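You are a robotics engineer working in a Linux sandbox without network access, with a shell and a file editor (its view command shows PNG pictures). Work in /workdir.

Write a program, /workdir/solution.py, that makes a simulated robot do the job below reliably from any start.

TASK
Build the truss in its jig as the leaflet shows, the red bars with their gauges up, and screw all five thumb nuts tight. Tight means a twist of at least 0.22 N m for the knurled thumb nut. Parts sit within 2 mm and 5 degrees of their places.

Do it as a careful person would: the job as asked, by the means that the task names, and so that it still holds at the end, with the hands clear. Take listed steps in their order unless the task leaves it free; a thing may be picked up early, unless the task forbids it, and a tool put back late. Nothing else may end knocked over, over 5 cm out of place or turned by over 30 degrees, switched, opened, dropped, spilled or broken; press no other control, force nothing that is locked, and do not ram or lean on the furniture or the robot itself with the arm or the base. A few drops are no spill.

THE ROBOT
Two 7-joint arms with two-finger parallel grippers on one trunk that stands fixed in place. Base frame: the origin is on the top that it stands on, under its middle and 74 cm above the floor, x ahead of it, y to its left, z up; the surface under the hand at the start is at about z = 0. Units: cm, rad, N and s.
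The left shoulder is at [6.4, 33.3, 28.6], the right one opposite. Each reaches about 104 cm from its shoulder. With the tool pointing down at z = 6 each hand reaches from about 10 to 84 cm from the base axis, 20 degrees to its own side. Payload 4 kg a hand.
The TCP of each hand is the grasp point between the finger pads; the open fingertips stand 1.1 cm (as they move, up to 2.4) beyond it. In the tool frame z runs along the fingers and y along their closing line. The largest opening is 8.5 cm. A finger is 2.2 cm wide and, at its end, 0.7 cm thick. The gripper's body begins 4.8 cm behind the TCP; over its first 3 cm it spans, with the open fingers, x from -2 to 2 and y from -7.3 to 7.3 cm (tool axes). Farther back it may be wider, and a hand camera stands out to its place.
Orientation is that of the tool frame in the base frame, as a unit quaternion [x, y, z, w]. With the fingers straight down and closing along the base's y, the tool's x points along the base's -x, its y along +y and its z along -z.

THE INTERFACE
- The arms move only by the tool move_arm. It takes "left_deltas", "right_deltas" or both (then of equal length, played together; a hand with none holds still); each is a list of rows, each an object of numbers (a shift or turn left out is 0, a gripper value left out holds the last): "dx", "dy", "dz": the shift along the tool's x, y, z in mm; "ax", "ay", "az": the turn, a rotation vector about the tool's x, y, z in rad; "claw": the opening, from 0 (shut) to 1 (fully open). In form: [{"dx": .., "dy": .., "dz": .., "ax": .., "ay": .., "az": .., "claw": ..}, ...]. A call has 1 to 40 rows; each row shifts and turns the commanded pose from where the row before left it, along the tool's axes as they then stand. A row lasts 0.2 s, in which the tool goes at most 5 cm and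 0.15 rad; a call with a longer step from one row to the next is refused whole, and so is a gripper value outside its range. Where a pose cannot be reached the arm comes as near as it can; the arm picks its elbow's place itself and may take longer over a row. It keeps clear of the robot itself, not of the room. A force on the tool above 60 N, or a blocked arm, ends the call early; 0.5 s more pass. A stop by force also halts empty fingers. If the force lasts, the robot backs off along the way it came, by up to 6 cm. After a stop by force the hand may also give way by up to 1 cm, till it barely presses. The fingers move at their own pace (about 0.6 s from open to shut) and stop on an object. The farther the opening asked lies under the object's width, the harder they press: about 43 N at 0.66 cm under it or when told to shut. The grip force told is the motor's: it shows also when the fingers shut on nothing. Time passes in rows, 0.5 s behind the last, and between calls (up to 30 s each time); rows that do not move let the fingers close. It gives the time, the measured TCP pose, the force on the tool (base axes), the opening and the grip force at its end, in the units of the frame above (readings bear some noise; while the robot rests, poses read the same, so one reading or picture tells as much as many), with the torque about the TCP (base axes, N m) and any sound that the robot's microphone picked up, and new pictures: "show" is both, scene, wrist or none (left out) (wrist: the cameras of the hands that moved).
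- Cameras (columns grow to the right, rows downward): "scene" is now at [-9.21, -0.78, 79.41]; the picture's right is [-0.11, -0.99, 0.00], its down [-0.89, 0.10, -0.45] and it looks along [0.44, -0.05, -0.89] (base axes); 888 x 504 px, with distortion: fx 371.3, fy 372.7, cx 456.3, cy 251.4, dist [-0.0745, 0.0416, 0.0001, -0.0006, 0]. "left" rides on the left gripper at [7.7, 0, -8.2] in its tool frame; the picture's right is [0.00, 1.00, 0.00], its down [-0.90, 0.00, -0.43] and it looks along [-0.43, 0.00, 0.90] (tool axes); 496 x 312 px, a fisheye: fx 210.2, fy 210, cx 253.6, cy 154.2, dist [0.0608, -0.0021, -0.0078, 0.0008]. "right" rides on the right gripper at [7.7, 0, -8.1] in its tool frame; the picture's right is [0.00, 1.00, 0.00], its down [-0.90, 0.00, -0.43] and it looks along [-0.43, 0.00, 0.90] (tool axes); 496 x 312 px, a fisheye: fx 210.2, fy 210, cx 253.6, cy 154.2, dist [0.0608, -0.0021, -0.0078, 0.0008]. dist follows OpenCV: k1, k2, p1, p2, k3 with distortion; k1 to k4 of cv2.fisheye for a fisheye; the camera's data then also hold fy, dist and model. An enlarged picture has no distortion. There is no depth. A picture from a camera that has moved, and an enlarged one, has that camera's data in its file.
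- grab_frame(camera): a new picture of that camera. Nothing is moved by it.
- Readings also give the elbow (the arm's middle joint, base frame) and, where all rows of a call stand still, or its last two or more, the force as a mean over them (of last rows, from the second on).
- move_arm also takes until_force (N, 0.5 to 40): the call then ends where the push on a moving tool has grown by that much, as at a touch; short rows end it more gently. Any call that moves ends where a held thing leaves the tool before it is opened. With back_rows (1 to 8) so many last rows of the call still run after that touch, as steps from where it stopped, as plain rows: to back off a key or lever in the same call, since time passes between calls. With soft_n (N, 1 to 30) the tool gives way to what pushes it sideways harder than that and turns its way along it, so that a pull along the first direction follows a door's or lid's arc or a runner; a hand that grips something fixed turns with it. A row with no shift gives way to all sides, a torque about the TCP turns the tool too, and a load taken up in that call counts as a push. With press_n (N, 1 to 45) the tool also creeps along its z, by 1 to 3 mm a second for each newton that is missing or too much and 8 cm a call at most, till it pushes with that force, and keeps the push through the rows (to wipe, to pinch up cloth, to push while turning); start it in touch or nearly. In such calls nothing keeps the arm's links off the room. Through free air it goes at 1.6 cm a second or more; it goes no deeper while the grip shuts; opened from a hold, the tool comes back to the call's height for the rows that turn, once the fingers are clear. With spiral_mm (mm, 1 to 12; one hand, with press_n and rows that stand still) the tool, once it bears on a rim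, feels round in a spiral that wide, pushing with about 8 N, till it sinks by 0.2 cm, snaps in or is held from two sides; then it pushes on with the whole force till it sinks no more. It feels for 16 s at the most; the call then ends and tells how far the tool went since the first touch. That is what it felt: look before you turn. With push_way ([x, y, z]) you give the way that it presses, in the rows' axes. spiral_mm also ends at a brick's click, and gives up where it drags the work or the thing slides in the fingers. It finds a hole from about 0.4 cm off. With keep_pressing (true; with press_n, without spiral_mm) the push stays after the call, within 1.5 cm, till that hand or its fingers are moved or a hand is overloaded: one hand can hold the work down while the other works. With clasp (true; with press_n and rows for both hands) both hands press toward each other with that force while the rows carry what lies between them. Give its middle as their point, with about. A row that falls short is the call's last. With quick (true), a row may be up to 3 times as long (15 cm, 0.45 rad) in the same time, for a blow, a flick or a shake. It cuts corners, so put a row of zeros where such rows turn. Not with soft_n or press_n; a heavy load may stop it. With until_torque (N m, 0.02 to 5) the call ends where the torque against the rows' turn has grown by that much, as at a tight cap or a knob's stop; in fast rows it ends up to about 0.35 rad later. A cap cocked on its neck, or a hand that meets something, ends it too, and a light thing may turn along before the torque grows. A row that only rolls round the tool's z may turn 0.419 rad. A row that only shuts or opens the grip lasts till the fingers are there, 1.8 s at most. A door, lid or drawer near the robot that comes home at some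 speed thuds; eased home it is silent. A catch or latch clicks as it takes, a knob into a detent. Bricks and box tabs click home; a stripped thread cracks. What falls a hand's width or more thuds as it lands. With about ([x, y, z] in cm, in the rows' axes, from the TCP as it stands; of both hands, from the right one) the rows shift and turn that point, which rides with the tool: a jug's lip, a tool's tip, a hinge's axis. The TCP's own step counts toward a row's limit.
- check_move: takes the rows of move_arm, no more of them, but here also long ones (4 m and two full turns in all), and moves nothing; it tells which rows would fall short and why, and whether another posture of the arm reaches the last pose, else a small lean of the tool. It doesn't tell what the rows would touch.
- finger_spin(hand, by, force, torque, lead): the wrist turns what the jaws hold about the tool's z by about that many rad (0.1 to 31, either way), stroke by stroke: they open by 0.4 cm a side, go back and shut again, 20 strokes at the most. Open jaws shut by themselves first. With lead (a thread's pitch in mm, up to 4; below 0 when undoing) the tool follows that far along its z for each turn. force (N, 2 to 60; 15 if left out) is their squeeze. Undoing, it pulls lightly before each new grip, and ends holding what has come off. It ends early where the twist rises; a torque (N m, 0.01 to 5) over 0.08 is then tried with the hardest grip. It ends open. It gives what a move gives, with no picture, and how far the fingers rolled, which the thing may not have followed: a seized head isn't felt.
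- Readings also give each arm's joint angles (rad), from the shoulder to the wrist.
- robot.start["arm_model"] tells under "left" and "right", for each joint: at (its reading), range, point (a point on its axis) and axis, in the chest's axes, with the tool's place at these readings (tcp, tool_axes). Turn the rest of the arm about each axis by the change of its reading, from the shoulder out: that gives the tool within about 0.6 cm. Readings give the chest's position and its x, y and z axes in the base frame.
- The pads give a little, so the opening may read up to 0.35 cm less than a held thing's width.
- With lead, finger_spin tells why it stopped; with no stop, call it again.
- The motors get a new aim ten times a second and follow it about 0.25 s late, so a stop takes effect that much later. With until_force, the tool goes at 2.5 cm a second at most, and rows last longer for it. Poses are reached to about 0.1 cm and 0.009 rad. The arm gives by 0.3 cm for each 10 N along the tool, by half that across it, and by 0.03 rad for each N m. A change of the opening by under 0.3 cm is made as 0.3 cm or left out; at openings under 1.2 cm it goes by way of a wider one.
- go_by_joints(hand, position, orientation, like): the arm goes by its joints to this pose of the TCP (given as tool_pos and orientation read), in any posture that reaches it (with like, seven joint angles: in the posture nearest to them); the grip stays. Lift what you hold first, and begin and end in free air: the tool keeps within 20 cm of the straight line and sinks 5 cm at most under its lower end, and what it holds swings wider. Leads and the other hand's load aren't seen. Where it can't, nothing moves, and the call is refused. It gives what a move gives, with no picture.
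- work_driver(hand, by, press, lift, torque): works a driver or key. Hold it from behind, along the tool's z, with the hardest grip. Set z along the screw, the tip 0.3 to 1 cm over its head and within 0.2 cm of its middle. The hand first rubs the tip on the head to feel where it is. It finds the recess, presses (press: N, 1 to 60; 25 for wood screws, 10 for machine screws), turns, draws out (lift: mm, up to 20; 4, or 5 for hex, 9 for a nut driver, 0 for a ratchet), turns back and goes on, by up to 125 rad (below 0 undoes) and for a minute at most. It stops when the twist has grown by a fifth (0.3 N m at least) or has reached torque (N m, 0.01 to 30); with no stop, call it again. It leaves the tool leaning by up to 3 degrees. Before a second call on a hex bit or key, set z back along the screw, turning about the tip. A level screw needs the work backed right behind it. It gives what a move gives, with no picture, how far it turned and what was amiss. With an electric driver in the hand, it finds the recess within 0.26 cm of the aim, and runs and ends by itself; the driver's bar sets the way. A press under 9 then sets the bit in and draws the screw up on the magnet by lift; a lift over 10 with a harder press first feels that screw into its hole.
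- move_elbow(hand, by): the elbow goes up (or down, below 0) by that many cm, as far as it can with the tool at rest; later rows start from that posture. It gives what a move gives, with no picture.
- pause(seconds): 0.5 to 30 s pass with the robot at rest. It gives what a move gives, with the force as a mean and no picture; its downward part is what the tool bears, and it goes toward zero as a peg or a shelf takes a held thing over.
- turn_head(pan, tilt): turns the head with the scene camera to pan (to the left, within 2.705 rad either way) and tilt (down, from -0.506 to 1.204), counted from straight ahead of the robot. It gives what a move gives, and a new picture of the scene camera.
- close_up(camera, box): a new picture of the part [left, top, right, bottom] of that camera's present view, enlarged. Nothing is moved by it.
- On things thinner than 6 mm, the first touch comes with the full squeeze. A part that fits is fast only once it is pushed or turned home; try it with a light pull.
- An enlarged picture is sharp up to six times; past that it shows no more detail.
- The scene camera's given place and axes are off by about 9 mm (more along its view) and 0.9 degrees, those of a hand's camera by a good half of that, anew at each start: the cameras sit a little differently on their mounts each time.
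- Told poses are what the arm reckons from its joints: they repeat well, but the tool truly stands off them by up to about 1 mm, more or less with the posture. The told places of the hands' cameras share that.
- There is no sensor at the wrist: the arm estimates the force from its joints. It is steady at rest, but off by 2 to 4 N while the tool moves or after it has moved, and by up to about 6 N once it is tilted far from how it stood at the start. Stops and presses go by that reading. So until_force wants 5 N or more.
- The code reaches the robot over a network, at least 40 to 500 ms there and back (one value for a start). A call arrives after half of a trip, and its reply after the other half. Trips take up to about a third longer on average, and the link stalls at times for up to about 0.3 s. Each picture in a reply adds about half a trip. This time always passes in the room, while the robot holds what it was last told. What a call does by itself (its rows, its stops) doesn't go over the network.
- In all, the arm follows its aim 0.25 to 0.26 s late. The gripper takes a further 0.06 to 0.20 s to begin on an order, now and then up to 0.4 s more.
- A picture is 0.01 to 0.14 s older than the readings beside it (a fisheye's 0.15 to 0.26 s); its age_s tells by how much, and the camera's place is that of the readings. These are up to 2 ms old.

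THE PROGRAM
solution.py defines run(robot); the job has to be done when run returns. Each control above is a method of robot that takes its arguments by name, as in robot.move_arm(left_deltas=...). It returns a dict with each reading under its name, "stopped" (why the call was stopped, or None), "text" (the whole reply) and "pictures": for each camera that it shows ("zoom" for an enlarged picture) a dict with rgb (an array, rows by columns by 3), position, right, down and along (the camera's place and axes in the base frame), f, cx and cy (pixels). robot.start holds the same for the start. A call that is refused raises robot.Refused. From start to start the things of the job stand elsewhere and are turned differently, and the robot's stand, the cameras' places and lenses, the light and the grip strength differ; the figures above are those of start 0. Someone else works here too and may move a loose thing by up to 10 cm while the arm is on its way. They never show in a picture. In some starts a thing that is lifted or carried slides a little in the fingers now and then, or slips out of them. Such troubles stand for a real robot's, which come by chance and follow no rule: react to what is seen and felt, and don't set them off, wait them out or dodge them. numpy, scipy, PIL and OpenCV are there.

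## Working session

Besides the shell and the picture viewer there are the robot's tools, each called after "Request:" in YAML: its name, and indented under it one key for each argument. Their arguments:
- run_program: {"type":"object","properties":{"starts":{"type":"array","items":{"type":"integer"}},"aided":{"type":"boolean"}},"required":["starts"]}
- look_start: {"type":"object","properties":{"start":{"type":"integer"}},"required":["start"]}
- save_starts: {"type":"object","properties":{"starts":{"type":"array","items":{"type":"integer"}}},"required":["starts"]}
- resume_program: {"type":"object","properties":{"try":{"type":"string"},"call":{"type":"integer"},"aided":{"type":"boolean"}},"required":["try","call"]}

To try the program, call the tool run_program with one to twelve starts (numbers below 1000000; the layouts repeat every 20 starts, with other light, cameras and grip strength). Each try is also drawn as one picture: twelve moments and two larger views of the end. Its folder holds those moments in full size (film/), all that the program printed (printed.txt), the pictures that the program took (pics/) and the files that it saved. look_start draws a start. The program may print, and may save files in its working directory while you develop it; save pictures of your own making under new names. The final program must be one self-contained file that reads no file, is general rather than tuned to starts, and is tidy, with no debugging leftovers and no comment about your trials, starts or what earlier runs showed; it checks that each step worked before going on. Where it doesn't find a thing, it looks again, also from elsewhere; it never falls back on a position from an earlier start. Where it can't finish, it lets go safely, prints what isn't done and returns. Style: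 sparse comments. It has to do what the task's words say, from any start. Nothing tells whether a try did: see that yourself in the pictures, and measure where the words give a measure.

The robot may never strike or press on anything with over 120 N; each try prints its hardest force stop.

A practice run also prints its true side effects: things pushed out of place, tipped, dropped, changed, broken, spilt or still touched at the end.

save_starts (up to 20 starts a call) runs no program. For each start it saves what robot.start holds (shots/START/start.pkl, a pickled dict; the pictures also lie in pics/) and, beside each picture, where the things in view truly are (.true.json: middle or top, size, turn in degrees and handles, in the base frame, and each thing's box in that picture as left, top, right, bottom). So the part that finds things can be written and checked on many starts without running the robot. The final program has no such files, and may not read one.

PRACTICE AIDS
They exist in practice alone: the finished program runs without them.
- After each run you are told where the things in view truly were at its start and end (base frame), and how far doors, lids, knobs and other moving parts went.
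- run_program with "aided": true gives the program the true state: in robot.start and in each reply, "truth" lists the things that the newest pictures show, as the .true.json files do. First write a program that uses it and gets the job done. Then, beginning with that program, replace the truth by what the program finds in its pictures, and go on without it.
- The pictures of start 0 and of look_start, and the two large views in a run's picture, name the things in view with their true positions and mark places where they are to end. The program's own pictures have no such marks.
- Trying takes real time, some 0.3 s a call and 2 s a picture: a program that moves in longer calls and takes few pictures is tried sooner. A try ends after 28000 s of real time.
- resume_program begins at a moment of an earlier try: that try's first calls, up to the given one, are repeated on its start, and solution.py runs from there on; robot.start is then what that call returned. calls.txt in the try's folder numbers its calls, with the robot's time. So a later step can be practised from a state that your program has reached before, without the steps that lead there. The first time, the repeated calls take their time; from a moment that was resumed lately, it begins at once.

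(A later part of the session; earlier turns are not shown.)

```bash
cd /workdir; sed -n 500,990p src/d_job.py
```

```text
                fit = fit_pose(view, other.kind, other.pose, (0.5, 0.5, 0.5, 0.03, 0.06, 0.1))
                if not is_doubtful(fit) and fit.seen > 0.6:
                    log('    neighbour', other.kind.name, fit.pose[:3, 3], (fit.pose - other.pose)[:3, 3], round(tilt(fit.pose), 2))  #DEV
                    other.pose = fit.pose
        self.loose = [other for other in self.loose if not near([other], found)] + [found]
        return found

    def peek(self, part, arms, headings):
        """Brings a wide open hand high over the part; returns its arm, or None."""
        spot = shift(*part.pose[:2, 3], np.clip(part.pose[2, 3], 1, 3.5) + LOOK + 3.5)
        tools = [spot @ turn(z=angle) @ DOWN @ turn(y=lean) for angle in headings for lean in (0.0, 0.3, -0.3)]
        for arm, tool in cheapest((self.strain(arm, tool) + PI - tilt(tool), arm, tool) for arm in arms for tool in tools)[:6]:
            if path := self.way(arm, tool):
                arm.go(path, gap=OPENING, rest=2)
                return arm
        return None

    def look_aside(self, arm, view, part):
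        """Fits the part to the view and to a second one from another side."""
        if not self.peek(part, [arm], [heading(arm.aim @ DOWN) + roll for roll in (1.0, -1.0)]):
            return part
        fit = fit_twice(view, self.under_truss(arm.look()), part.kind, part.pose)
        log('   aside', fit and (round(fit.support, 2), fit.pose[:3, 3], round(tilt(fit.pose), 2)))  #DEV
        if not fit or self.is_built_in(view, part.kind, fit):
            self.duds.append(part)
            raise Trouble(f"a {part.kind.name} does not show from another side")
        return replace(part, pose=fit.pose, sure=True)

    def reach_for(self, seat):
        """Brings an open hand over a part for the seat."""
        part = self.next_part(seat.kind)
        if tilt(part.pose) > 0.35 and not part.sure and (arm := self.peek(part, self.arms, np.arange(12) * PI / 6)):
            part = self.look_again(arm, part)
        for _ in range(5):
            arm, grasp = self.approach(part, seat)
            if part.sure:
                fit = fit_pose(self.under_truss(arm.look()), part.kind, part.pose, LEEWAY, 0.3)
                log('   trim', round(fit.support, 2), round(fit.seen, 2), (fit.pose - part.pose)[:3, 3])  #DEV
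                if fit.support > 0.75 and fit.seen > 0.5:
                    part.pose = fit.pose
                return arm, part, grasp
            planned, part = part.pose @ grasp.pose, self.look_again(arm, part)
            goal = part.pose @ grasp.pose
            if not part.sure and apart(goal, planned) < 2 and askew(planned, goal) < 0.2 and arm.stretch(goal) > 24.6:
                return arm, part, grasp
        raise Trouble(f"a {seat.kind.name} does not keep its place")

    def close_on(self, arm, kind, pose, grasp):
        goal = pose @ grasp.pose
        arm.go([goal @ shift(z=-3.2) if grasp.underhand else pose @ shift(z=2.8) @ grasp.pose], rest=2)
        if arm.follow([goal], step=0.45, until_force=9):
            log('   met', (inv(goal) @ arm.tool)[:3, 3])  #DEV
            if norm((arm.tool - goal)[:3, 3]) > 0.42:
                raise Trouble(f"the fingers met something beside a {kind.name}")
            arm.follow([arm.aim @ shift(z=-0.12)])
        arm.grip(grasp.width - 0.9)
        log('  grip', arm.name, arm.gap, arm.reading('gripper_force'), (inv(goal) @ arm.tool)[:3, 3], arm.reading('force'), arm.reading('joint angles'))  #DEV
        if not -0.45 < arm.gap - grasp.width < 0.3:
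            raise Trouble(f"the fingers did not close on a {kind.name}")
        return Held(arm, kind, inv(arm.aim) @ pose, grasp.width)

    def way_out(self, part):
        """The least level shift that frees the part from under those in their seats."""
        points = apply(part.pose, np.vstack([part.kind.edges[:, :3], *part.kind.solids]))

        def covers(seat, offset):
            local = apply(inv(self.jig @ seat.pose) @ shift(*offset), points)
            inside = (np.abs(local[:, :2]) < seat.kind.outline.max(0) + 0.2).all(1)
            inside &= norm(local[:, :2]) < norm(seat.kind.outline).max() + 0.2
            return seat.filled and (inside & (local[:, 2] < seat.kind.face / 2)).any()

        if any(covers(seat, (0, 0)) for seat in self.seats if seat.kind is not PLATE):
            for offset in np.vstack([ring(radius, 24) for radius in 0.3 * 1.3 ** np.arange(13)]):
                if not any(covers(seat, offset) for seat in self.seats):
                    return shift(*offset, 0.1)
        return None

    def roomier_spot(self, part, obstacles):
        """The level shift along a free way that gives the fingers most room beside the part."""
        outline = part.points[:, :2]
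        upright = [grasp for grasp in all_grasps(part.kind) if tilt(part.pose @ grasp.pose) > PI - 0.13]

        def struck(offset):
            swept = cv2.convexHull(np.float32(np.vstack([outline, outline + offset])))
            return sum(cv2.pointPolygonTest(swept, point, False) > 0 for point in obstacles[:, :2])

        def is_free(offset):
            moved = replace(part, pose=shift(*offset) @ part.pose)
            inside = 10 < moved.points[:, 0].min() if offset[0] < 0 else moved.points[:, 0].max() < self.back
            return inside and self.on_jig(moved) == self.on_jig(part) and struck(offset) <= touching

        def merit(offset):
            pose = shift(*offset) @ part.pose
            nearby = obstacles[norm(obstacles - pose[:3, 3]) < 8]
            rooms = [(berth(nearby, pose @ grasp.pose, grasp.width) - 0.05 * grasp.cost, grasp) for grasp in upright]
            reached = (room for room, grasp in sorted(rooms, key=lambda option: -option[0])
                       if any(self.strain(arm, pose @ grasp.pose) < 2 for arm in self.arms))
            return next(reached, -2.0) - 0.02 * norm(offset) - 0.06 * offset.any()

        offsets, touching = [np.zeros(2)], struck(0)
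        for way in ring(0.2, 24) @ self.jig[:2, :2].T:
            offsets += takewhile(is_free, (way * 1.25 ** step for step in range(20)))
        return max(offsets, key=merit)

    def make_room(self, part):
        """Slides the part under the shut fingers to where it can be grasped; tells whether it did."""
        obstacles = self.obstacles(part, 20.0)
        offset = self.roomier_spot(part, obstacles)
        if not offset.any():
            return False
        middle = apply(part.pose, [0, 0, part.kind.face / 2])
        top = shift(*middle[:2], part.points[:, 2].max()) @ turn(z=np.arctan2(part.pose[1, 0], part.pose[0, 0]))
        options = []
        for arm, x, roll, lean in product(self.arms, np.arange(-2, 3) * 0.38, np.arange(4) * PI / 2, (0, -0.25, 0.25)):
            contact = shift(np.sign(lean) if lean else x, 0, -fingertip(0))
            tool = top @ turn(z=roll) @ DOWN @ turn(y=lean) @ contact
            tools = [shift(*offset * share) @ tool for share in (0, 0.5, 1)]
            cost = sum(5 * crowding(obstacles, pose, 0, 0) + self.strain(arm, pose) / 3 for pose in tools)
            options.append((cost + abs(x) + 12 * abs(lean) + 0.2 * askew(arm.aim, tool) + 0.02 * apart(arm.aim, tool), arm, tools))
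        for arm, tools in cheapest(options)[:6]:
            if path := self.way(arm, shift(z=3) @ tools[0], tools):
                break
        else:
            return False
        arm.go(path, gap=0.0, rest=4)
        arm.follow([shift(z=-0.8) @ tools[0]], step=0.3, until_force=8)
        log('   slide', offset, (arm.tool - tools[0])[:3, 3], (inv(top) @ tools[0])[:3, 3])  #DEV
        landed = abs(arm.tool[2, 3] - tools[0][2, 3]) < 0.45
        if landed:
            arm.follow([shift(*offset * (1 + 0.15 / norm(offset))) @ arm.aim], step=0.25, rest=2, press_n=8)
        arm.follow([shift(z=3) @ arm.aim], step=1.2)
        if not landed:
            raise Trouble(f"the fingers did not come down on a {part.kind.name}")
        part.pose, part.sure = shift(*offset) @ part.pose, False
        return True

    def take(self, arm, part, grasp, room):
        tool = part.pose @ grasp.pose
        if room < 0.7 * PLAY:
            arm.grip(grasp.width + max(room, 0.35 if part.level else SNUG))
            log('   snug', round(room, 2), arm.gap)  #DEV
        self.loose.remove(part)
        try:
            self.held = self.close_on(arm, part.kind, part.pose, grasp)
        except Trouble:
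            if part.support < 0.87:
                self.duds.append(part)
            self.misses.append(tool @ shift(z=fingertip(grasp.width)))
            raise
        if (offset := self.way_out(part)) is not None:
            log('   way out', offset[:3, 3])  #DEV
            arm.follow([offset @ arm.aim], step=0.4, until_force=9)

    def meetings(self, taker):
        """Poses for the held part in mid-air, each with the other hand's grasp from its top, best first."""
        giver, kind, hold = self.held.arm, self.held.kind, self.held.pose
        given, options = inv(hold), []
        for grasp in grasps(kind):
            taken = grasp.pose
            clear = abs(given[0, 3] - taken[0, 3]) > 4.1 if kind in BARS else abs(given[:3, 1] @ taken[:3, 1]) < 0.3
            if not clear or PI - tilt(taken) > 0.01:
                continue
            half = np.arccos(np.clip(given[:3, 2] @ taken[:3, 2], -1, 1)) / 2
            facing = [(0, -arm.side * np.sin(half), -np.cos(half)) for arm in (giver, taker)]
            pose = np.eye(4)
            pose[:3, :3] = Rotation.align_vectors(facing + [(1, 0, 0)], [given[:3, 2], taken[:3, 2], given[:3, 0]],
                                                  [1, 1, 0.05])[0].as_matrix()
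            for x, yaw, swing in product((34, 39), (0, -0.4, 0.4), (0, -0.5, 0.5)):
                place = shift(x, 0, 26 - 14 * np.cos(half)) @ turn(z=yaw) @ turn(y=swing) @ pose
                cost = self.strain(giver, place @ given) + self.strain(taker, place @ taken)
                cost += self.strain(taker, place @ shift(z=LOOK) @ taken) + grasp.cost + abs(yaw) + abs(swing)
                options.append((cost, place, grasp))
        return cheapest(options)

    def hand_over(self):
        """Passes a part that was taken from below to the other hand, which gets it right way up."""
        giver, kind = self.held.arm, self.held.kind
        taker = next(arm for arm in self.arms if arm is not giver)
        self.straighten(taker)
        for place, grasp in self.meetings(taker)[:12]:
            offer = giver.route([place @ inv(self.held.pose)], 15.0)
            fetch = taker.route([place @ shift(z=LOOK) @ grasp.pose], 15.0)
            if giver.can_follow(offer):
                giver.go(offer, step=3.0, rest=2)
                if taker.can_follow(fetch + [place @ grasp.pose]):
                    break
        else:
            raise Trouble(f"the hands cannot meet to turn a {kind.name} over")
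        taker.go(fetch, gap=grasp.width + PLAY, rest=2)
        starts = [place] + [place @ turn(*tip) for tip in ring(0.2, 4)]
        fit = best_fit(taker.look(), kind, place, starts, slack=(0.5, 0.5, 0.3, 0.03 if kind in BARS else 0.1, 0.1, 0.1))
        log('   offered', round(fit.support, 2), round(fit.seen, 2), (inv(place) @ fit.pose)[:3, 3], rotvec(inv(place) @ fit.pose), giver.reading('joint angles'), taker.reading('joint angles'))  #DEV
        if fit.support < 0.45:
            raise Trouble(f"the {kind.name} is not in the fingers as it was")
        self.held = self.close_on(taker, kind, kind.like(fit.pose, place), grasp)
        giver.grip(giver.gap + PLAY)
        for arm in (giver, taker):
            arm.go([arm.aim @ shift(z=-5)], step=1.5)

    def lower(self, arm, goal, lead_in, force):
        """Lines up just over the goal and goes down till the part bears."""
        arm.go([shift(z=lead_in + 1.3) @ goal, shift(z=lead_in + 0.3) @ goal], step=0.5, rest=2, until_force=12)
        log('   pre', (arm.tool - goal)[:3, 3], rotvec(inv(goal) @ arm.tool))  #DEV
        arm.follow([shift(z=lead_in + 0.1) @ goal, shift(z=-0.025 * force) @ goal], step=0.13, until_force=force)
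        log('   low', (arm.tool - goal)[:3, 3], rotvec(inv(goal) @ arm.tool), arm.reading('force'), arm.reading('joint angles'))  #DEV

    def let_go(self):
        arm = self.held.arm
        arm.grip(self.held.width + 1.1)
        self.held = None
        arm.follow([shift(z=2.2) @ arm.aim], step=1.2)

    def set_down(self):
        """Lays the held part on a spare spot of the jig, where it can be taken afresh."""
        arm, kind, upright = self.held.arm, self.held.kind, DOWN @ shift(z=-3)
        hold = self.held.pose if PI - tilt(self.held.pose) < 0.8 else upright
        options = []
        for spot in spare_spots(kind):
            cost, place = self.placings(arm, spot, hold)[0]
            cost += min(9, *(self.placings(other, spot, upright)[0][0] for other in self.arms))
            cost += 20 * any(apart(part.pose, place) < 5.5 for part in self.loose) + 0.02 * apart(place, arm.aim)
            options.append((cost, place))
        for place, in cheapest(options):
            goal = place @ inv(hold)
            if path := self.way(arm, shift(z=2.5) @ goal, [goal]):
                arm.follow(path, step=3.0, rest=2)
                break
        if arm.gap < self.held.width - 0.5:
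            raise Trouble(f"the {kind.name} has left the fingers")
        arm.follow([shift(z=2.0 - arm.aim[2, 3]) @ arm.aim], step=0.25, until_force=7)
        log('   set down', (arm.tool @ self.held.pose)[:3, 3], round(tilt(arm.tool @ self.held.pose), 2))  #DEV
        self.note_loose(kind, arm.tool @ self.held.pose)
        self.let_go()

    def bring_over(self, seat):
        """Takes the held part to just above the seat and sights both."""
        arm, kind = self.held.arm, self.held.kind
        for _ in range(3):
            hold = self.held.pose
            for cost, place in self.placings(arm, seat, hold)[:4]:
                path = cost < np.inf and self.way(arm, self.hover(place @ inv(hold), seat), [place @ inv(hold)])
                if path:
                    break
            else:
                raise Trouble(f"the {kind.name} cannot be brought to its place in this grip")
            arm.go(path, step=3.0, rest=2)
            view = arm.look()
            hold = self.measure_hold(view)
            target = self.locate(view, seat, solids_at(kind, view.tool @ hold))
            if target is not None:
                return kind.like(target, place)
            self.refind_jig(arm)
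        raise Trouble("the jig cannot be made out")

    def sight(self, view, seat):
        """How much the view speaks for (or, below 0, against) a part that sits square in the seat; and its pose."""
        kind = seat.kind
        target = self.locate(view, seat, solids_at(kind, shift(z=seat.lift) @ self.jig @ seat.pose))
        if target is None:
            return 0.0, None

        def is_square(fit):
            sideways, upward = misfit(kind, fit.pose, target)
            return sideways < 0.28 and (tilt(fit.pose) < 0.15 if kind is NUT else upward < 0.3)

        guess = shift(z=seat.lift) @ target
        perches = [shift(), *(shift(z=0.28) @ turn(*tip) for tip in ring(0.28 / kind.outline.max(), 4))]
        perches += [shift(x, 0, 0.5) for x in (0, 0.5, -0.5)] + [shift(z=-0.3)]
        firm = 0.15, 0.15, 0.3 if kind is NUT else 0.03, 0.003, 0.003, 0.03
        loose = 0.3, 0.3, 0.3, 0.02 if kind in BARS else 0.08, 0.08, 0.08
        close, free = fit_expected(view, NESTED if kind is PLATE else kind, guess, firm, loose,
                                   [guess @ perch for perch in perches])
        fit = free if is_square(free) and free.support > close.support + 0.1 else close
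        weight = fit.support - max(0.55, 0.0 if is_square(free) else free.support - 0.05)
        log('   sight', round(fit.support, 2), round(fit.seen, 2), *np.round(misfit(kind, fit.pose, target), 2), (fit.pose - target)[:3, 3], round(weight, 2), 'free', round(free.support, 2), round(misfit(kind, free.pose, target)[1], 2), 'of', self.seats.index(seat))  #DEV
        if not is_square(fit) or not has_colour(view, kind, fit.pose, 0.0):
            return -CONVINCING, None
        if kind is NUT and weight > 0:
            seat.lift = (fit.pose - target)[2, 3]
        return max(weight, -CONVINCING), levelled(fit.pose)

    def lookouts(self, seat):
        """Hand poses that see the seat from different sides, the handiest first."""
        options, chosen = [], []
        for arm, grasp in product(self.arms, [grasp for grasp in grasps(seat.kind) if grasp.direct]):
            goal = shift(z=seat.lift) @ self.jig @ seat.pose @ grasp.pose
            tool = self.hover(goal, seat)
            cost = self.strain(arm, goal) + self.strain(arm, tool) + grasp.cost
            options.append((cost + 0.03 * apart(arm.aim, tool) + 0.5 * askew(arm.aim, tool), arm, tool))
        for arm, tool in cheapest(options):
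            if all(arm is not other or askew(pose, tool) > 0.9 for other, pose in chosen):
                chosen.append((arm, tool))
        return chosen[:3]

    def inspect(self, seat):
        """The arm that sees the part sit in the seat, and the part's pose; None if the views speak against that."""
        evidence, sighting = 0.0, None
        for arm, tool in self.lookouts(seat):
            self.straighten(arm)
            if path := self.way(arm, tool):
                arm.go(path, gap=0.8 * OPENING, rest=2)
                weight, pose = self.sight(arm.look(), seat)
                evidence += weight
                sighting = (arm, pose) if weight > 0 else sighting
            if not -1.5 * CONVINCING < evidence < CONVINCING:
                break
        return sighting if evidence > 0 else None

    def confirm(self, seat):
        """Notes the seat as filled if it is, and else the part there as loose."""
        sighting = self.inspect(seat)
        seat.filled = sighting is not None
        if not seat.filled:
            log('TROUBLE not seated', self.seats.index(seat))  #DEV
            self.note_loose(seat.kind, shift(z=seat.lift) @ self.jig @ seat.pose)
        return sighting

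    def note_loose(self, kind, pose):
        self.loose.append(Part(kind, pose, 1.0, np.zeros((0, 3))))

    def insert(self, seat):
        arm, kind = self.held.arm, self.held.kind
        # The fingertips may bear before the part does, so at last it is let drop the rest of the way.
        for nudge, allowed in ((0.0, 0.28), (0.0, 0.28), (0.12, 0.28), (-0.12, 0.28), (0.0, 0.7)):
            target = self.bring_over(seat)
            goal = target @ inv(self.held.pose) @ shift(x=nudge)
            self.lower(arm, goal, 0.56, 20)
            self.held.bumped = True
            height = arm.tool[2, 3] - goal[2, 3]
            if 0.2 < height < 0.45:
                view = arm.look()
                height = misfit(kind, view.tool @ self.measure_hold(view), target)[1]
            log('   height', round(height, 2))  #DEV
            if height < allowed:
                break
            arm.go([shift(z=2.0) @ arm.aim], step=0.5)
        else:
            raise Trouble(f"the {kind.name} does not go in")
        arm.follow([shift(z=arm.tool[2, 3] + 0.05 - arm.aim[2, 3]) @ arm.aim])
        self.let_go()
        self.confirm(seat)

    def start_nut(self, seat):
        """Sets the nut on its stud and gives it half a turn. It may catch at once, so it is never lifted again."""
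        target = self.bring_over(seat)
        arm, hold = self.held.arm, self.held.pose
        if PI - tilt(hold) > 0.075:
            return self.set_down()
        self.lower(arm, target @ inv(hold), STUD_TOP - BAR_TOP, 10)
        seat.filled, seat.lift = True, (arm.tool @ hold - target)[2, 3] - 0.1
        log('   nut height', round(seat.lift + 0.1, 2))  #DEV
        turns = [target @ shift(z=seat.lift - 0.05 - PITCH * angle / (2 * PI)) @ turn(z=-angle) @ inv(hold)
                 for angle in np.arange(1, 23) * 0.14]
        arm.follow(list(takewhile(lambda tool: self.strain(arm, tool) < np.inf, turns)) or turns[:1], until_torque=0.25)
        log('   started', (arm.tool @ hold - target)[:3, 3], arm.reading('force'))  #DEV
        self.let_go()

    def spin(self, arm, nut):
        """Turns the nut on for a spell; tells whether the twist rose to tight."""
        bearing = np.arctan2(*(nut[:3, 3] - arm.shoulder)[1::-1])
        for roll in (1.5, 1.0, 2.0, 0.5, 0.0, -1.0):
            tool = shift(*nut[:3, 3]) @ shift(z=0.65 + fingertip(NUT.width)) @ turn(z=bearing + roll) @ DOWN
            if path := self.strain(arm, tool) < np.inf and self.way(arm, shift(z=2.2) @ tool, [tool], 0.0):
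                break
        else:
            raise Trouble("the hand cannot come over a nut")
        arm.go(path, gap=4.0, rest=2)
        if arm.follow([tool], step=0.45, until_force=10):
            raise Trouble("the fingers met something beside a nut")
        arm.note(self.robot.finger_spin(hand=arm.name, by=5 * PI, force=20, torque=TIGHT, lead=10 * PITCH))
        slip = re.search(r"slip, at about ([\d.]+) N m", arm.reply["text"])
        tight = "torque asked" in arm.reply["text"] or bool(slip and float(slip[1]) > 0.7 * TIGHT)
        log('   spin', arm.name, arm.reply['stopped'], arm.reply.get('fingers rolled'), arm.reply.get('strokes'), (arm.tool - tool)[:3, 3], 'roll', roll, round(arm.polar(arm.tool)[3], 2), arm.reading('joint angles'))  #DEV
        arm.aim = arm.tool
        arm.grip(4.2)
        arm.follow([shift(z=2.2) @ arm.aim], step=1.2)
        return tight

    def screw_home(self, seat):
        twisted = False
        for _ in range(6):
            sighting = self.confirm(seat)
            seat.tight = seat.filled and twisted and seat.lift < 0.3
            if seat.tight or not seat.filled:
                return
            twisted = self.spin(*sighting)
        raise Trouble("a nut does not come tight")

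    def fill(self, seat):
        kind = seat.kind
        arm, part, grasp = self.reach_for(seat)
        for stud in (other for other in self.seats if kind is NUT and not other.filled):
            if apart(part.pose, self.jig @ stud.pose) < 0.4 and tilt(part.pose) < 0.15:
                stud.filled, stud.lift = True, part.pose[2, 3] - BAR_TOP
                self.spin(arm, part.pose)
                return
        room = berth(self.obstacles(part), part.pose @ grasp.pose, grasp.width)
        seat.slides += 1
        if room < SNUG - 0.6 * (seat.slides - 1) and part.level and self.make_room(part):
            return
        seat.slides = 0
        self.take(arm, part, grasp, room)
        sabotage(self, seat, grasp)  #DEV
        rolled = kind in BARS and (arm.gap < 0.74) != (grasp.width < 0.74)
        if grasp.underhand and not rolled:
            self.hand_over()
        if rolled or not grasp.direct:
            self.set_down()
        elif kind is NUT:
            self.start_nut(seat)
        else:
            self.insert(seat)

    def advance(self, seat):
        unchecked = [other for other in self.seats if other.kind in (*BARS, HANGER) and not other.checked]
        if seat.kind is NUT and unchecked:
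            for other in unchecked:
                other.checked = bool(self.confirm(other))
        elif seat.filled:
            self.screw_home(seat)
        else:
            self.fill(seat)

    def stand_back(self):
        """Takes the empty hands off the work and puts down what is held."""
        if self.held and self.held.arm.gap < self.held.width - 0.5:
            self.held = None
        for arm in self.arms:
            if arm is not (self.held and self.held.arm) and (arm.aim[2, 3] < CARRY - 1 or PI - tilt(arm.aim) > 0.7):
                arm.grip(max(arm.gap + 0.8, 2.0))
                arm.follow([arm.aim @ shift(z=-4.5)], step=1.2)
        if self.held:
            self.set_down()

    def recover(self, seat):
        """Takes the hands off and looks afresh; a part that has left the fingers is sought on the jig above all."""
        kind, arm = seat.kind, self.held and self.held.arm
        spot = arm and arm.aim
        self.stand_back()
        if not arm:
            return self.survey([kind])
        views = list(self.view_from(arm, shift(z=17.0 - spot[2, 3]) @ spot @ shift(x=-2.5)))
        if not seat.filled and apart(spot, self.jig @ seat.pose) < 4:
            seat.filled = self.inspect(seat) is not None
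        self.survey([kind])
        wanted = sum(other.kind is kind and not other.filled for other in self.seats)
        for view in chain(views, self.jig_views(arm)):
            self.take_stock(view, [kind])
            if sum(part.kind is kind and part.support > 0.8 for part in self.loose) >= wanted:
                break

    def build(self):
        self.prepare()
        upset = False
        while seat := next((seat for seat in self.seats if not seat.done), None):
            seat.tries += 1
            if seat.tries > 40:
                raise Trouble(f"a {seat.kind.name} could not be fitted")
            try:
                upset or log('seat', self.seats.index(seat), seat.kind.name) or dump(self)  #DEV
                (self.recover if upset else self.advance)(seat)
                upset = False
            except (Trouble, self.robot.Refused) as trouble:
                print(f"Trying again: {trouble}.")
                log('TROUBLE', trouble)  #DEV
                upset = True

    def report(self):
        missing = Counter(f"{seat.kind.name} not {'tight' if seat.filled else 'in its place'}"
                          for seat in self.seats if not seat.done)
        if missing:
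            print("Not done: " + ", ".join(f"{count} x {what}" for what, count in missing.items()) + ".")
        else:
            print("The truss is built and its five nuts are tight.")


def run(robot):
    robot = Spy(robot)  #DEV
    job = Job(robot)
    try:
        job.build()
    except (Trouble, robot.Refused) as trouble:
        print(f"Giving up: {trouble}.")
    finally:
        with suppress(Trouble):
            job.stand_back()
        for arm in job.arms:
            job.park(arm)
        job.report()
```

```bash
cd /workdir; cat src/b_vision.py; cat dev/mk.sh; cat dev/sum.sh; ls runs | tail -30
```

```text
# ---------------------------------------------------------------- seeing

def camera_pose(picture):
    pose = shift(*picture["position"])
    axes = np.array([picture["right"], picture["down"], picture["along"]]).T
    pose[:3, :3] = Rotation.from_matrix(axes).as_matrix()
    return pose


def sample(image, pixels):
    pixels = np.asarray(pixels, np.float32)
    if not len(pixels):
        return np.zeros((0,) + image.shape[2:])
    grid = pixels.reshape(len(pixels), -1, 2)
    values = cv2.remap(image, grid, None, cv2.INTER_LINEAR, borderMode=cv2.BORDER_REPLICATE)
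    return values.reshape(pixels.shape[:-1] + image.shape[2:])


def correlate(image, kernel):
    return cv2.filter2D(image, -1, kernel, borderType=cv2.BORDER_CONSTANT)


FAINTEST = {"white": 4.7, "blue": 0.3, "red": 0.35, "green": 0.27, "yellow": 0.18}


def likeness(rgb, colour):
    r, g, b = np.moveaxis(np.log(rgb + 20.0), -1, 0)
    if colour == "white":
        return np.minimum(np.minimum(r, g), b)
    if colour == "black":
        return -g
    if colour == "blue":
        return np.minimum(b - r, 2 * (b - g))
    if colour == "red":
        return r - g - np.maximum(g - b, 0)
    if colour == "green":
        return g - np.maximum(r, b)
    return np.minimum(r, g) - b - np.maximum(r - g - 0.35, 0)


class View:
    """An undistorted picture with the pose of its camera."""

    def __init__(self, picture, correction):
        self.rgb = cv2.GaussianBlur(picture["rgb"].astype(np.float32), (0, 0), 0.7)
        self.f = picture["f"]
        self.centre = np.array([picture["cx"], picture["cy"]]) - 0.5
        self.told = camera_pose(picture)
        self.pose = self.told @ correction
        self.tool = None
        self.clear = np.zeros(self.rgb.shape[:2], np.uint8)
        self.clear[3:-3, 3:-3] = 1
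        self.clear_below = self.clear   # for what lies lower than the truss
        self.tints = {}

    def tint(self, colour):
        if colour not in self.tints:
            self.tints[colour] = likeness(self.rgb, colour)
        return self.tints[colour]

    def tint_at(self, colour, points):
        return sample(self.tint(colour), self.project(points))

    def local(self, points):
        return (points - self.pose[:3, 3]) @ self.pose[:3, :3]

    def project(self, points):
        local = self.local(points)
        return local[..., :2] / np.maximum(local[..., 2:], 0.3) * self.f + self.centre

    def on_plane(self, pixels, z):
        rays = np.c_[(np.atleast_2d(pixels) - self.centre) / self.f, np.ones(len(np.atleast_2d(pixels)))]
        rays = rays @ self.pose[:3, :3].T
        return self.pose[:3, 3] + rays * (z - self.pose[2, 3]) / np.minimum(rays[:, 2:], -0.3)

    def without(self, solids):
        """The mask of what is seen past these convex solids."""
        clear = self.clear.copy()
        for solid in solids:
            hull = cv2.convexHull(np.clip(self.project(solid), -9999, 9999).round().astype(np.int32))
            cv2.fillConvexPoly(clear, hull, 0)
            cv2.polylines(clear, [hull], True, 0, 3)
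        return clear


def solids_at(kind, pose):
    return [apply(pose, solid) for solid in kind.solids]


def eye_side(view, kind, pose):
    """The direction from the part's middle to the camera, in the part's axes."""
    ray = apply(inv(pose), view.pose[:3, 3]) - (0, 0, kind.face / 2)
    return ray / norm(ray)


def shows_top(view, kind, pose):
    return tilt(pose) < 0.4 or eye_side(view, kind, pose)[2] > 0.45


def silhouette(view, kind, pose):
    """Edge samples along the outline that the part shows against what is behind it."""
    loops, edges = [], []
    for solid in solids_at(kind, pose):
        hull = cv2.convexHull(np.float32(view.project(solid)), clockwise=True, returnPoints=False)[:, 0]
        loops.append(solid[[*hull, hull[0]]])
    for loop in loops:
        lengths = np.r_[0, norm(np.diff(view.project(loop), axis=0)).cumsum()]
        stops = np.linspace(0, lengths[-1], int(14 + 3 * norm(np.ptp(loop, axis=0))), endpoint=False)
        points, ahead = (np.array([np.interp(stops + step, lengths, axis) for axis in loop.T]).T for step in (0, 0.01))
        free = np.ones(len(points), bool)
        for other in (np.float32(view.project(other)) for other in loops if other is not loop):
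            free &= [cv2.pointPolygonTest(other, pixel, False) < 0 for pixel in view.project(points)]
        along = (ahead - points) / (norm(ahead - points)[:, None] + 1e-12)
        edges.append(np.c_[points, along, np.full(len(points), 2.0)][free])
    return np.vstack(edges)


def tumbled_edges(view, kind, pose):
    """The outline of a part that is seen from its side or from below, and the holes that show."""
    rise = eye_side(view, kind, pose)[2]
    if rise < -0.72:
        holes = [arc_edge(x, 0, lower - upper, (upper + lower) / 2, 12, room) for x, upper, lower, room in kind.holes]
        return moved_edges(pose, np.vstack([kind.edges[kind.edges[:, 6] > 1] * (1, 1, 0, -1, -1, 1, 1), *holes]))
    holes = [hole_edge(x, 0, kind.height, upper, 12, room) if rise > 0 else arc_edge(x, 0, 0, lower, 12, room)
             for x, upper, lower, room in kind.holes if abs(rise) > 0.35]
    return np.vstack([silhouette(view, kind, pose), *(moved_edges(pose, hole) for hole in holes)])


def facing_edges(view, kind, pose, by_colour=False):
    """The model edges that can be seen from the camera; by colour, a near side face counts with the part."""
    if not shows_top(view, kind, pose):
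        return tumbled_edges(view, kind, pose)
    edges = kind.edges.copy()
    ray = apply(inv(pose), view.pose[:3, 3]) - edges[:, :3]
    ray /= ray[:, 2:]
    outer, facing = edges[:, 6] > 1, ray[:, 0] * edges[:, 4] - ray[:, 1] * edges[:, 3]
    feet = edges[outer & (facing > 0.2 / kind.face)] * (1, 1, 0, 1, 1, 1, 1)
    if by_colour and kind not in (PLATE, NESTED):
        edges[outer & (facing > 0), 2] *= 0.1 if kind in (JIG, HANGER) else 0.5
    if kind is NUT:
        slant = ray[:, :2] * (kind.height - kind.face)
        behind_knob = outer & (norm(edges[:, :2] + slant) < KNOB + 0.08)
        on_flange = (edges[:, 6] < 0.3) & (facing < 0.08) & (norm(edges[:, :2] - slant) < FLANGE + 0.05)
        edges = edges[~behind_knob & ~on_flange]
    elif kind in (PLATE, NESTED):
        pin = ~outer & (edges[:, 2] == kind.face)
        edges = edges[(np.where(pin, -facing, facing) > -0.1 * norm(ray[:, :2])) | (outer & (kind is PLATE))]
    if kind in (HANGER, NUT) and not by_colour:
        edges = np.vstack([edges, feet])
    return moved_edges(pose, edges)


def trace_edges(view, edges, colour, reach):
    """Looks across each model edge for the nearest strong step: of the part's colour, or with none of any."""
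    pixels = view.project(edges[:, :3])
    along = view.project(edges[:, :3] + 0.01 * edges[:, 3:6]) - pixels
    along /= norm(along)[:, None] + 1e-12
    inward = along[:, ::-1] * [1, -1]
    steps = np.arange(-np.ceil(reach) - 1.5, np.ceil(reach) + 2, 0.5)
    grid = (pixels[:, None, None] + steps[:, None, None] * inward[:, None, None]
            + np.array([-1.2, 0, 1.2])[:, None] * along[:, None, None])
    if colour:
        profile = sample(view.tint(colour), grid).mean(2)
        slope = (profile[:, 2:] - profile[:, :-2]) / 0.025
    else:
        profile = sample(view.rgb, grid).mean(2)
        slope = norm(profile[:, 2:] - profile[:, :-2]) / np.minimum(1.5 + 0.04 * profile.mean((1, 2)), 5)[:, None]
    before, here, after, steps = slope[:, :-2], slope[:, 1:-1], slope[:, 2:], steps[2:-2]
    peak = (here >= before) & (here > after) & (here > 1) & (here > 0.25 * here.max(1, keepdims=True))
    merit = peak * np.sqrt(np.abs(here)) * np.exp(-(steps / reach) ** 2)
    best = np.arange(len(edges)), merit.argmax(1)
    bend = np.minimum(before[best] - 2 * here[best] + after[best], -1e-6)
    found = merit[best] > 0
    offset = np.where(found, steps[best[1]] + 0.25 * (before[best] - after[best]) / bend, 0)
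    return pixels + inward * offset[:, None], inward, found


@dataclass
class Fit:
    pose: np.ndarray
    support: float = 0.0    # share of the visible model edges that the picture bears out
    seen: float = 0.0       # share of the model edges that are visible
    matches: tuple = None   # model points, their pixels, edge normals


FREE = (1.5, 1.5, 1.5, 0.3, 0.3, 0.3)
LEEWAY = (0.08, 0.08, 0.08, 0.015, 0.015, 0.015)
STEADY = (0.4, 0.4, 0.08, 0.006, 0.006, 0.02)


def match_edges(view, kind, pose, colour, reach, clear):
    """Model points, the edges found for them with their normals, which were found, and the share that is visible."""
    edges = facing_edges(view, kind, pose, colour)
    size = edges[:, 6] * view.f / np.maximum(view.local(edges[:, :3])[:, 2], 1.0)
    edges = edges[(size > max(1.5 * reach, 3.5)) | (edges[:, 6] > 1)]
    pixels = view.project(edges[:, :3])
    visible = sample(clear, pixels) * np.maximum(sample(view.clear_below, pixels), edges[:, 2] > PLATE_TOP) > 0
    if visible.sum() < 10:
        return None
    return apply(inv(pose), edges[visible, :3]), *trace_edges(view, edges[visible], colour, reach), visible.mean()


def fit_pose(view, kind, guess, slack=FREE, search=0.5, clear=None, frame=None, start=None, beside=None):
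    """Fits a model's edges to a view and any other beside it. slack is the doubt about the guess, in frame's axes."""
    masked = [(beside, beside.clear)] if beside else []
    masked.append((view, view.clear if clear is None else clear))
    frame = guess @ shift(z=kind.face) if frame is None else frame
    stiffness = np.diag(1 / np.square(slack))
    pose = guess if start is None else start
    scale = view.f / max(view.local(frame[:3, 3])[2], 5.0)
    reach = max(search * scale, 3.0)
    stages = []
    while reach > 2.9:
        stages.append((kind.colour, reach))
        reach *= 0.65
    for colour, reach in stages + [(None, 2.5), (None, 2.0)]:
        matches = {eye: match_edges(eye, kind, pose, colour, reach, mask) for eye, mask in masked}
        if not all(matches.values()):
            if colour:
                continue
            return Fit(pose)
        for spread in (reach / 2, reach / 3, reach / 4):
            moved = inv(frame) @ pose @ inv(guess) @ frame
            curvature, gradient = stiffness.copy(), stiffness @ np.r_[moved[:3, 3], rotvec(moved)]
            for eye, (model, targets, normals, found, seen) in matches.items():
                points = apply(pose, model)
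                local = eye.local(points)
                error = ((eye.project(points) - targets) * normals).sum(1)
                slope = np.c_[normals, -(normals * local[:, :2]).sum(1) / local[:, 2]] * eye.f / local[:, 2:]
                slope = slope @ eye.pose[:3, :3].T @ frame[:3, :3]
                jacobian = np.c_[slope, np.cross(apply(inv(frame), points) - moved[:3, 3], slope)]
                weighted = jacobian.T * found / (1 + (error / spread) ** 2) ** 2 / (reach / 2.5) ** 2
                curvature += weighted @ jacobian
                gradient += weighted @ error
            step = -np.linalg.solve(curvature, gradient)
            moved[:3, :3] = turn(*step[3:])[:3, :3] @ moved[:3, :3]
            moved[:3, 3] += step[:3]
            pose = frame @ moved @ inv(frame) @ guess
    if beside:
        # Two views never quite agree, so each bears the pose out with a little leeway of its own.
        fits = [fit_pose(eye, kind, pose, LEEWAY, 0.2, mask) for eye, mask in masked]
        return Fit(pose, *np.mean([(fit.support - 0.3 * apart(fit.pose, pose), fit.seen) for fit in fits], 0))
    good = found & (np.abs(error) < max(0.9, 0.03 * scale))
    return Fit(pose, good.mean(), seen, (model[good], targets[good], normals[good]))


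def likely_places(view, kind, base, most):
    """Level poses on the plane z = base at which a patch of the kind's colour and outline shows."""
    cell, rim = (0.5, 2.0) if kind is JIG else (0.2, 0.6)
    z, eye = base + kind.face, view.pose[:3, 3]
    rows, columns = view.clear.shape
    corners = view.on_plane([[0, 0], [columns, 0], [0, rows], [columns, rows]], z)[:, :2]
    sight = (3.0 if kind is JIG else 1.2) * eye[2]
    low = np.max([corners.min(0), eye[:2] - sight, (0, -70)], 0)
    high = np.min([corners.max(0), eye[:2] + sight, (65, 70)], 0)
    if (high - low).min() < 5:
        return []
    xs, ys = np.meshgrid(np.arange(low[0], high[0], cell), np.arange(low[1], high[1], cell))
    pixels = view.project(np.dstack([xs, ys, np.full(xs.shape, z)]))
    valid = sample(view.clear, pixels).astype(np.float32)
    plan = sample(cv2.GaussianBlur(view.rgb, (0, 0), 0.3 * cell * view.f / eye[2]), pixels)
    tint = likeness(plan, kind.colour)
    tint = (tint - np.median(tint)) * valid
    across, down = (cv2.Sobel(np.log(plan + 20), -1, *order, scale=1 / 8) for order in ((1, 0), (0, 1)))
    weight = valid / ((across ** 2 + down ** 2).sum(2) + 0.002)
    grain = (across ** 2 - down ** 2).sum(2) * weight, (2 * across * down).sum(2) * weight

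    half = int((norm(kind.outline).max() + rim) / cell) + 1
    disc = cv2.getStructuringElement(cv2.MORPH_ELLIPSE, (2 * round(rim / cell) + 1,) * 2)
    border = kind.edges[kind.edges[:, 6] > 1]
    best, best_angle = np.zeros(xs.shape, np.float32), np.zeros(xs.shape)
    spacing = {PLATE: 0.175, HANGER: 0.2, NUT: 1.0}.get(kind, 0.0785)
    for angle in np.arange(0, 2 * PI / max(kind.symmetry, 2), spacing):
        inside = np.zeros((2 * half + 1,) * 2, np.float32)
        outline = kind.outline @ turn(z=angle)[:2, :2].T / cell + half
        cv2.fillConvexPoly(inside, (outline * 16).round().astype(np.int32), 1, shift=4)
        around = cv2.dilate(inside, disc) - inside
        score = np.minimum(1.5 * correlate(tint, inside / inside.sum() - around / around.sum()), 0.5)
        edges = moved_edges(turn(z=angle), border)
        at, twice = (edges[:, 1::-1] / cell + half).round().astype(int), 2 * np.arctan2(edges[:, 4], edges[:, 3])
        for field, values in zip(grain, (np.cos(twice), np.sin(twice))):
            kernel = np.zeros_like(inside)
            np.add.at(kernel, tuple(at.T), -values / len(edges))
            score += correlate(field, kernel)
        better = score > best
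        best[better], best_angle[better] = score[better], angle
    places = []
    while len(places) < most and best.max() > {JIG: 0.3, NUT: 0.55}.get(kind, 0.8):
        at = np.unravel_index(best.argmax(), best.shape)
        places.append(shift(xs[at], ys[at], base) @ turn(z=best_angle[at]))
        outline = (kind.outline @ places[-1][:2, :2].T / cell + at[::-1]).round().astype(np.int32)
        cv2.fillConvexPoly(best, outline, 0)
        cv2.polylines(best, [outline], True, 0, 7)
    return places


def find_jig(view, hint=None):
    middle = shift(*JIG.outline.mean(0))

    def guesses():
        if hint is not None:
            yield hint
        for place in likely_places(view, JIG, 0.0, 3):
            yield from (place, place @ middle @ turn(z=PI) @ inv(middle))

    best = Fit(hint)
    for guess in guesses():
        fit = fit_pose(view, JIG, guess, (2, 2, 2, 0.03, 0.03, 0.1), 2.0, frame=guess @ middle)
        if fit.support > best.support and fit.seen > 0.4:
            best = fit
        if best.support > 0.85:
            break
    return best if best.support > 0.42 else None


def has_colour(view, kind, pose, share):
    """Whether the face has the kind's colour, and stands out by it along this share of its border."""
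    border, normal = moved_edges(pose, kind.edges[kind.edges[:, 6] > 1]), pose[:3, 2]
    if not shows_top(view, kind, pose):
        border, normal = silhouette(view, kind, pose), pose[:3, :3] @ eye_side(view, kind, pose)
    if kind in BARS:
        border = border[norm(border[:, :3] - pose[:3, 3]) < 4.6]
    inward = np.cross(normal, border[:, 3:6])
    inner, outer = (view.project(border[:, :3] + depth * inward) for depth in (0.25, -0.6))
    visible = sample(view.clear, inner) > 0
    if visible.sum() < 8:
        return False
    face, ground = (sample(view.rgb, pixels[visible]) for pixels in (inner, outer))
    tint = likeness(face, kind.colour)
    if kind.colour == "white" and np.ptp(np.log(np.median(face, 0) + 20)) > 0.2:
        return False
    covered = sample(view.clear, outer[visible]) > sample(view.clear_below, outer[visible])
    stands_out = np.mean((tint - likeness(ground, kind.colour) > 0.08) | covered)
    return np.median(tint) > FAINTEST[kind.colour] and stands_out >= share


def best_fit(view, kind, guess, starts, **options):
    """Fits from one start after another till a fit is beyond doubt."""
    best = Fit(guess)
    for start in starts:
        fit = fit_pose(view, kind, start if guess is None else guess, start=start, **options)
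        if fit.support > best.support + 0.01 and fit.seen > (0.06 if kind is JIG else 0.3):
            best = fit
        if best.support > 0.92:
            break
    return best


def fit_expected(view, kind, guess, firm, loose, starts, **options):
    """A fit that keeps close to the guess, and one that is free to leave it."""
    free = best_fit(view, kind, guess, starts, slack=loose, search=0.4, **options)
    return best_fit(view, kind, guess, [guess, free.pose], slack=firm, search=0.12, **options), free


def along_sight(view, pose, rise):
    """The pose, raised along the line of sight."""
    ray = view.pose[:3, 3] - pose[:3, 3]
    return shift(*ray * rise / ray[2]) @ pose


def tumbles(view, kind, place):
    """Poses in which a dropped part that shows at the place may have come to rest."""
    if kind in (PLATE, NUT):
        tips = [*ring(2.5, 12), *ring(1.6, 12)] if kind is PLATE else ring(2.0, 12)
        spins, middle, rises = [turn(*tip) for tip in [(PI, 0), *tips, *ring(0.7, 8)]], 0.6, (1.8, 0.0)
    else:
        spins = [turn(y=pitch) @ turn(x=roll) for roll in (PI / 2, 0.9, -0.9) for pitch in (0, 0.17, -0.17)]
        middle, rises = 0.3, (0.3, 1.5, -0.9)
    level = shift(*apply(place, [0, 0, kind.face])) @ turn(z=np.arctan2(place[1, 0], place[0, 0]))
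    return [along_sight(view, level, rise) @ spin @ shift(z=-middle) for rise in rises for spin in [*spins, turn()]]


def is_doubtful(fit):
    return fit.support < 0.87 or tilt(fit.pose) > 0.35


def is_lettering(view, pose):
    tint = view.tint_at("white", apply(pose, [[x, 0, 0.3] for x in np.linspace(-4.4, 4.4, 90)]))
    dark = tint < np.median(tint) - 0.15
    return np.count_nonzero(dark[1:] & ~dark[:-1]) > 4


def runs_on(view, pose):
    """Whether the sides of a supposed bar go on past one of its ends, as a rail's or a lead's do."""
    shares = []
    for way in (1, -1):
        edges = facing_edges(view, PLAIN, pose @ shift(way * 4.2))
        edges = edges[np.abs(way * apply(inv(pose), edges[:, :3])[:, 0] - 7.2) < 1.4]
        targets, _, found = trace_edges(view, edges, "white", 2.0)
        shares.append(np.mean(found & (norm(targets - view.project(edges[:, :3])) < 1.5)))
    log('    runs on', np.round(shares, 2), pose[:3, 3]) if max(shares) > 0.5 else None  #DEV
    return max(shares) > 0.7


def is_face_down(view, kind, pose):
    """Whether a gauge or a plate's pins are on the other face than the pose has them."""
    rise = eye_side(view, kind, pose)[2]
    z = kind.face * (rise > 0)
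    if kind is GAUGED and abs(rise) > 0.25:
        patch = apply(pose, [[x, 0, z] for x in (-0.4, 0, 0.4)])
        return view.tint_at("red" if rise > 0 else "yellow", patch).min() > 0.35
    if kind is PLATE and abs(rise) > 0.5 and tilt(pose) > 0.3:
        pins = moved_edges(pose, np.vstack([hole_edge(*pin, z, 0.23, 8, 0.18) for pin in PINS]))
        return (trace_edges(view, pins, None, 2.0)[2].mean() > 0.4) != (rise > 0)
    return False


def fit_loose(view, kind, place, tumbled=True, beside=None):
    face = shift(z=kind.face)
    starts = [place, place @ turn(z=PI)] if kind is HANGER else [place]
    tips = [(0, 0.12), (0, -0.12), (0, 0.25), (0, -0.25)] if kind in BARS else ring(0.28, 6)
    starts += [start @ face @ turn(*tip) @ inv(face) for tip in tips for start in starts]
    slack = 1.5, 1.5, 1.0, 0.04 if kind in BARS and not beside else 0.3, 0.3, 0.3
    fit = best_fit(view, kind, None, starts, slack=slack, search=0.6, beside=beside)
    if tumbled and (fit.support < 0.9 or (kind is NUT and tilt(fit.pose) > 0.1)):
        other = best_fit(view, kind, None, tumbles(view, kind, place), search=0.9, beside=beside)
        if other.support:
            other = fit_pose(view, kind, other.pose, beside=beside)
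        other.upright = fit  #DEV
        if other.support > max(fit.support + (0.03 if kind is NUT else 0.08), 0.74):
            fit = other
    if fit.support < 0.7 or not has_colour(view, kind, fit.pose, 0.65 if kind in BARS else 0.4):
        return None
    if kind is PLAIN and (is_lettering(view, fit.pose) or is_doubtful(fit) and runs_on(beside or view, fit.pose)):
        return None
    if any(is_face_down(eye, kind, fit.pose) for eye in (view, beside) if eye):
        fit.pose = fit.pose @ face @ DOWN
    return fit


def fit_twice(view, beside, kind, pose):
    """The fit to two views of a part whose height is in doubt, or None."""
    places = [along_sight(view, pose, z - pose[2, 3]) for z in (pose[2, 3], 1.0, 3.0)]
    fits = [fit for place in places if (fit := fit_loose(view, kind, place, beside=beside))]
    return max(fits, key=lambda fit: fit.support, default=None)


def find_parts(view, kind, rise=0.0, tumbled=True):
    places = likely_places(view, kind, rise + (1.6 if kind.height < 1 else 0.8), kind.count + 2)
    core = prism(0.4 * kind.outline, kind.face, kind.face)
    fits = (fit_loose(view, kind, place, tumbled) for place in places
            if view.tint_at(kind.colour, apply(place, core)).max() > FAINTEST[kind.colour])
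    least = 0.7 if tumbled or kind in (HANGER, NUT) else 0.84
    return [fit for fit in fits if fit and fit.support > least and fit.seen > 0.6 and -1.2 < fit.pose[2, 3] < 6.5]


def calibrate(views, fits, known=None):
    """Finds how a camera really sits, from a known jig or, along with the jig, from views at several rolls."""
    def unpack(p):
        return shift(*p[:3]) @ turn(*p[3:6]), shift(p[6], p[7]) @ turn(z=p[8]) if known is None else known

    def errors(p):
        correction, jig = unpack(p)
        parts = [p[:3] / 1.0, p[3:6] / 0.02]
        for view, (model, targets, normals) in zip(views, (fit.matches for fit in fits)):
            view.pose = view.told @ correction
            parts.append(((view.project(apply(jig, model)) - targets) * normals).sum(1))
        return np.concatenate(parts)

    start = np.r_[np.zeros(6), fits[0].pose[:2, 3], heading(fits[0].pose)][:9 if known is None else 6]
    rough = least_squares(errors, start, x_scale="jac")
    fine = least_squares(errors, rough.x, x_scale="jac", loss="soft_l1", f_scale=0.5)
    return unpack(fine.x)
#!/bin/bash
# mk.sh [final] [extra file]
cd /workdir
cat src/[a-z]_*.py dev/spy.py > dev/lib.py
if [ "$1" = final ]; then cat src/[a-z]_*.py | grep -v '#DEV$' > solution.py; elif [ -n "$1" ]; then cat dev/lib.py $2 > solution.py; fi
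python3 -m py_compile solution.py dev/lib.py
#!/bin/bash
for d in /workdir/runs/$1_start*; do echo "== ${d##*/} $(tail -1 $d/log.txt | cut -d' ' -f1) $(tail -1 $d/printed.txt | cut -c1-60)"; awk '$2=="seat"{s=$3} /TROUBLE|SOUND|REFUSED|left the tool|jig again/{print "  s" s, substr($0,1,130)}' $d/log.txt | head -${2:-12}; done
023_start130
023_start131
023_start133
023_start135
023_start136
023_start137
024_start135
025_start136
026_start141
026_start142
026_start145
026_start146
026_start147
026_start148
026_start152
026_start154
026_start158
026_start159
027_start300
027_start301
027_start302
027_start303
027_start304
027_start305
027_start306
027_start307
027_start308
027_start309
027_start310
027_start311
```

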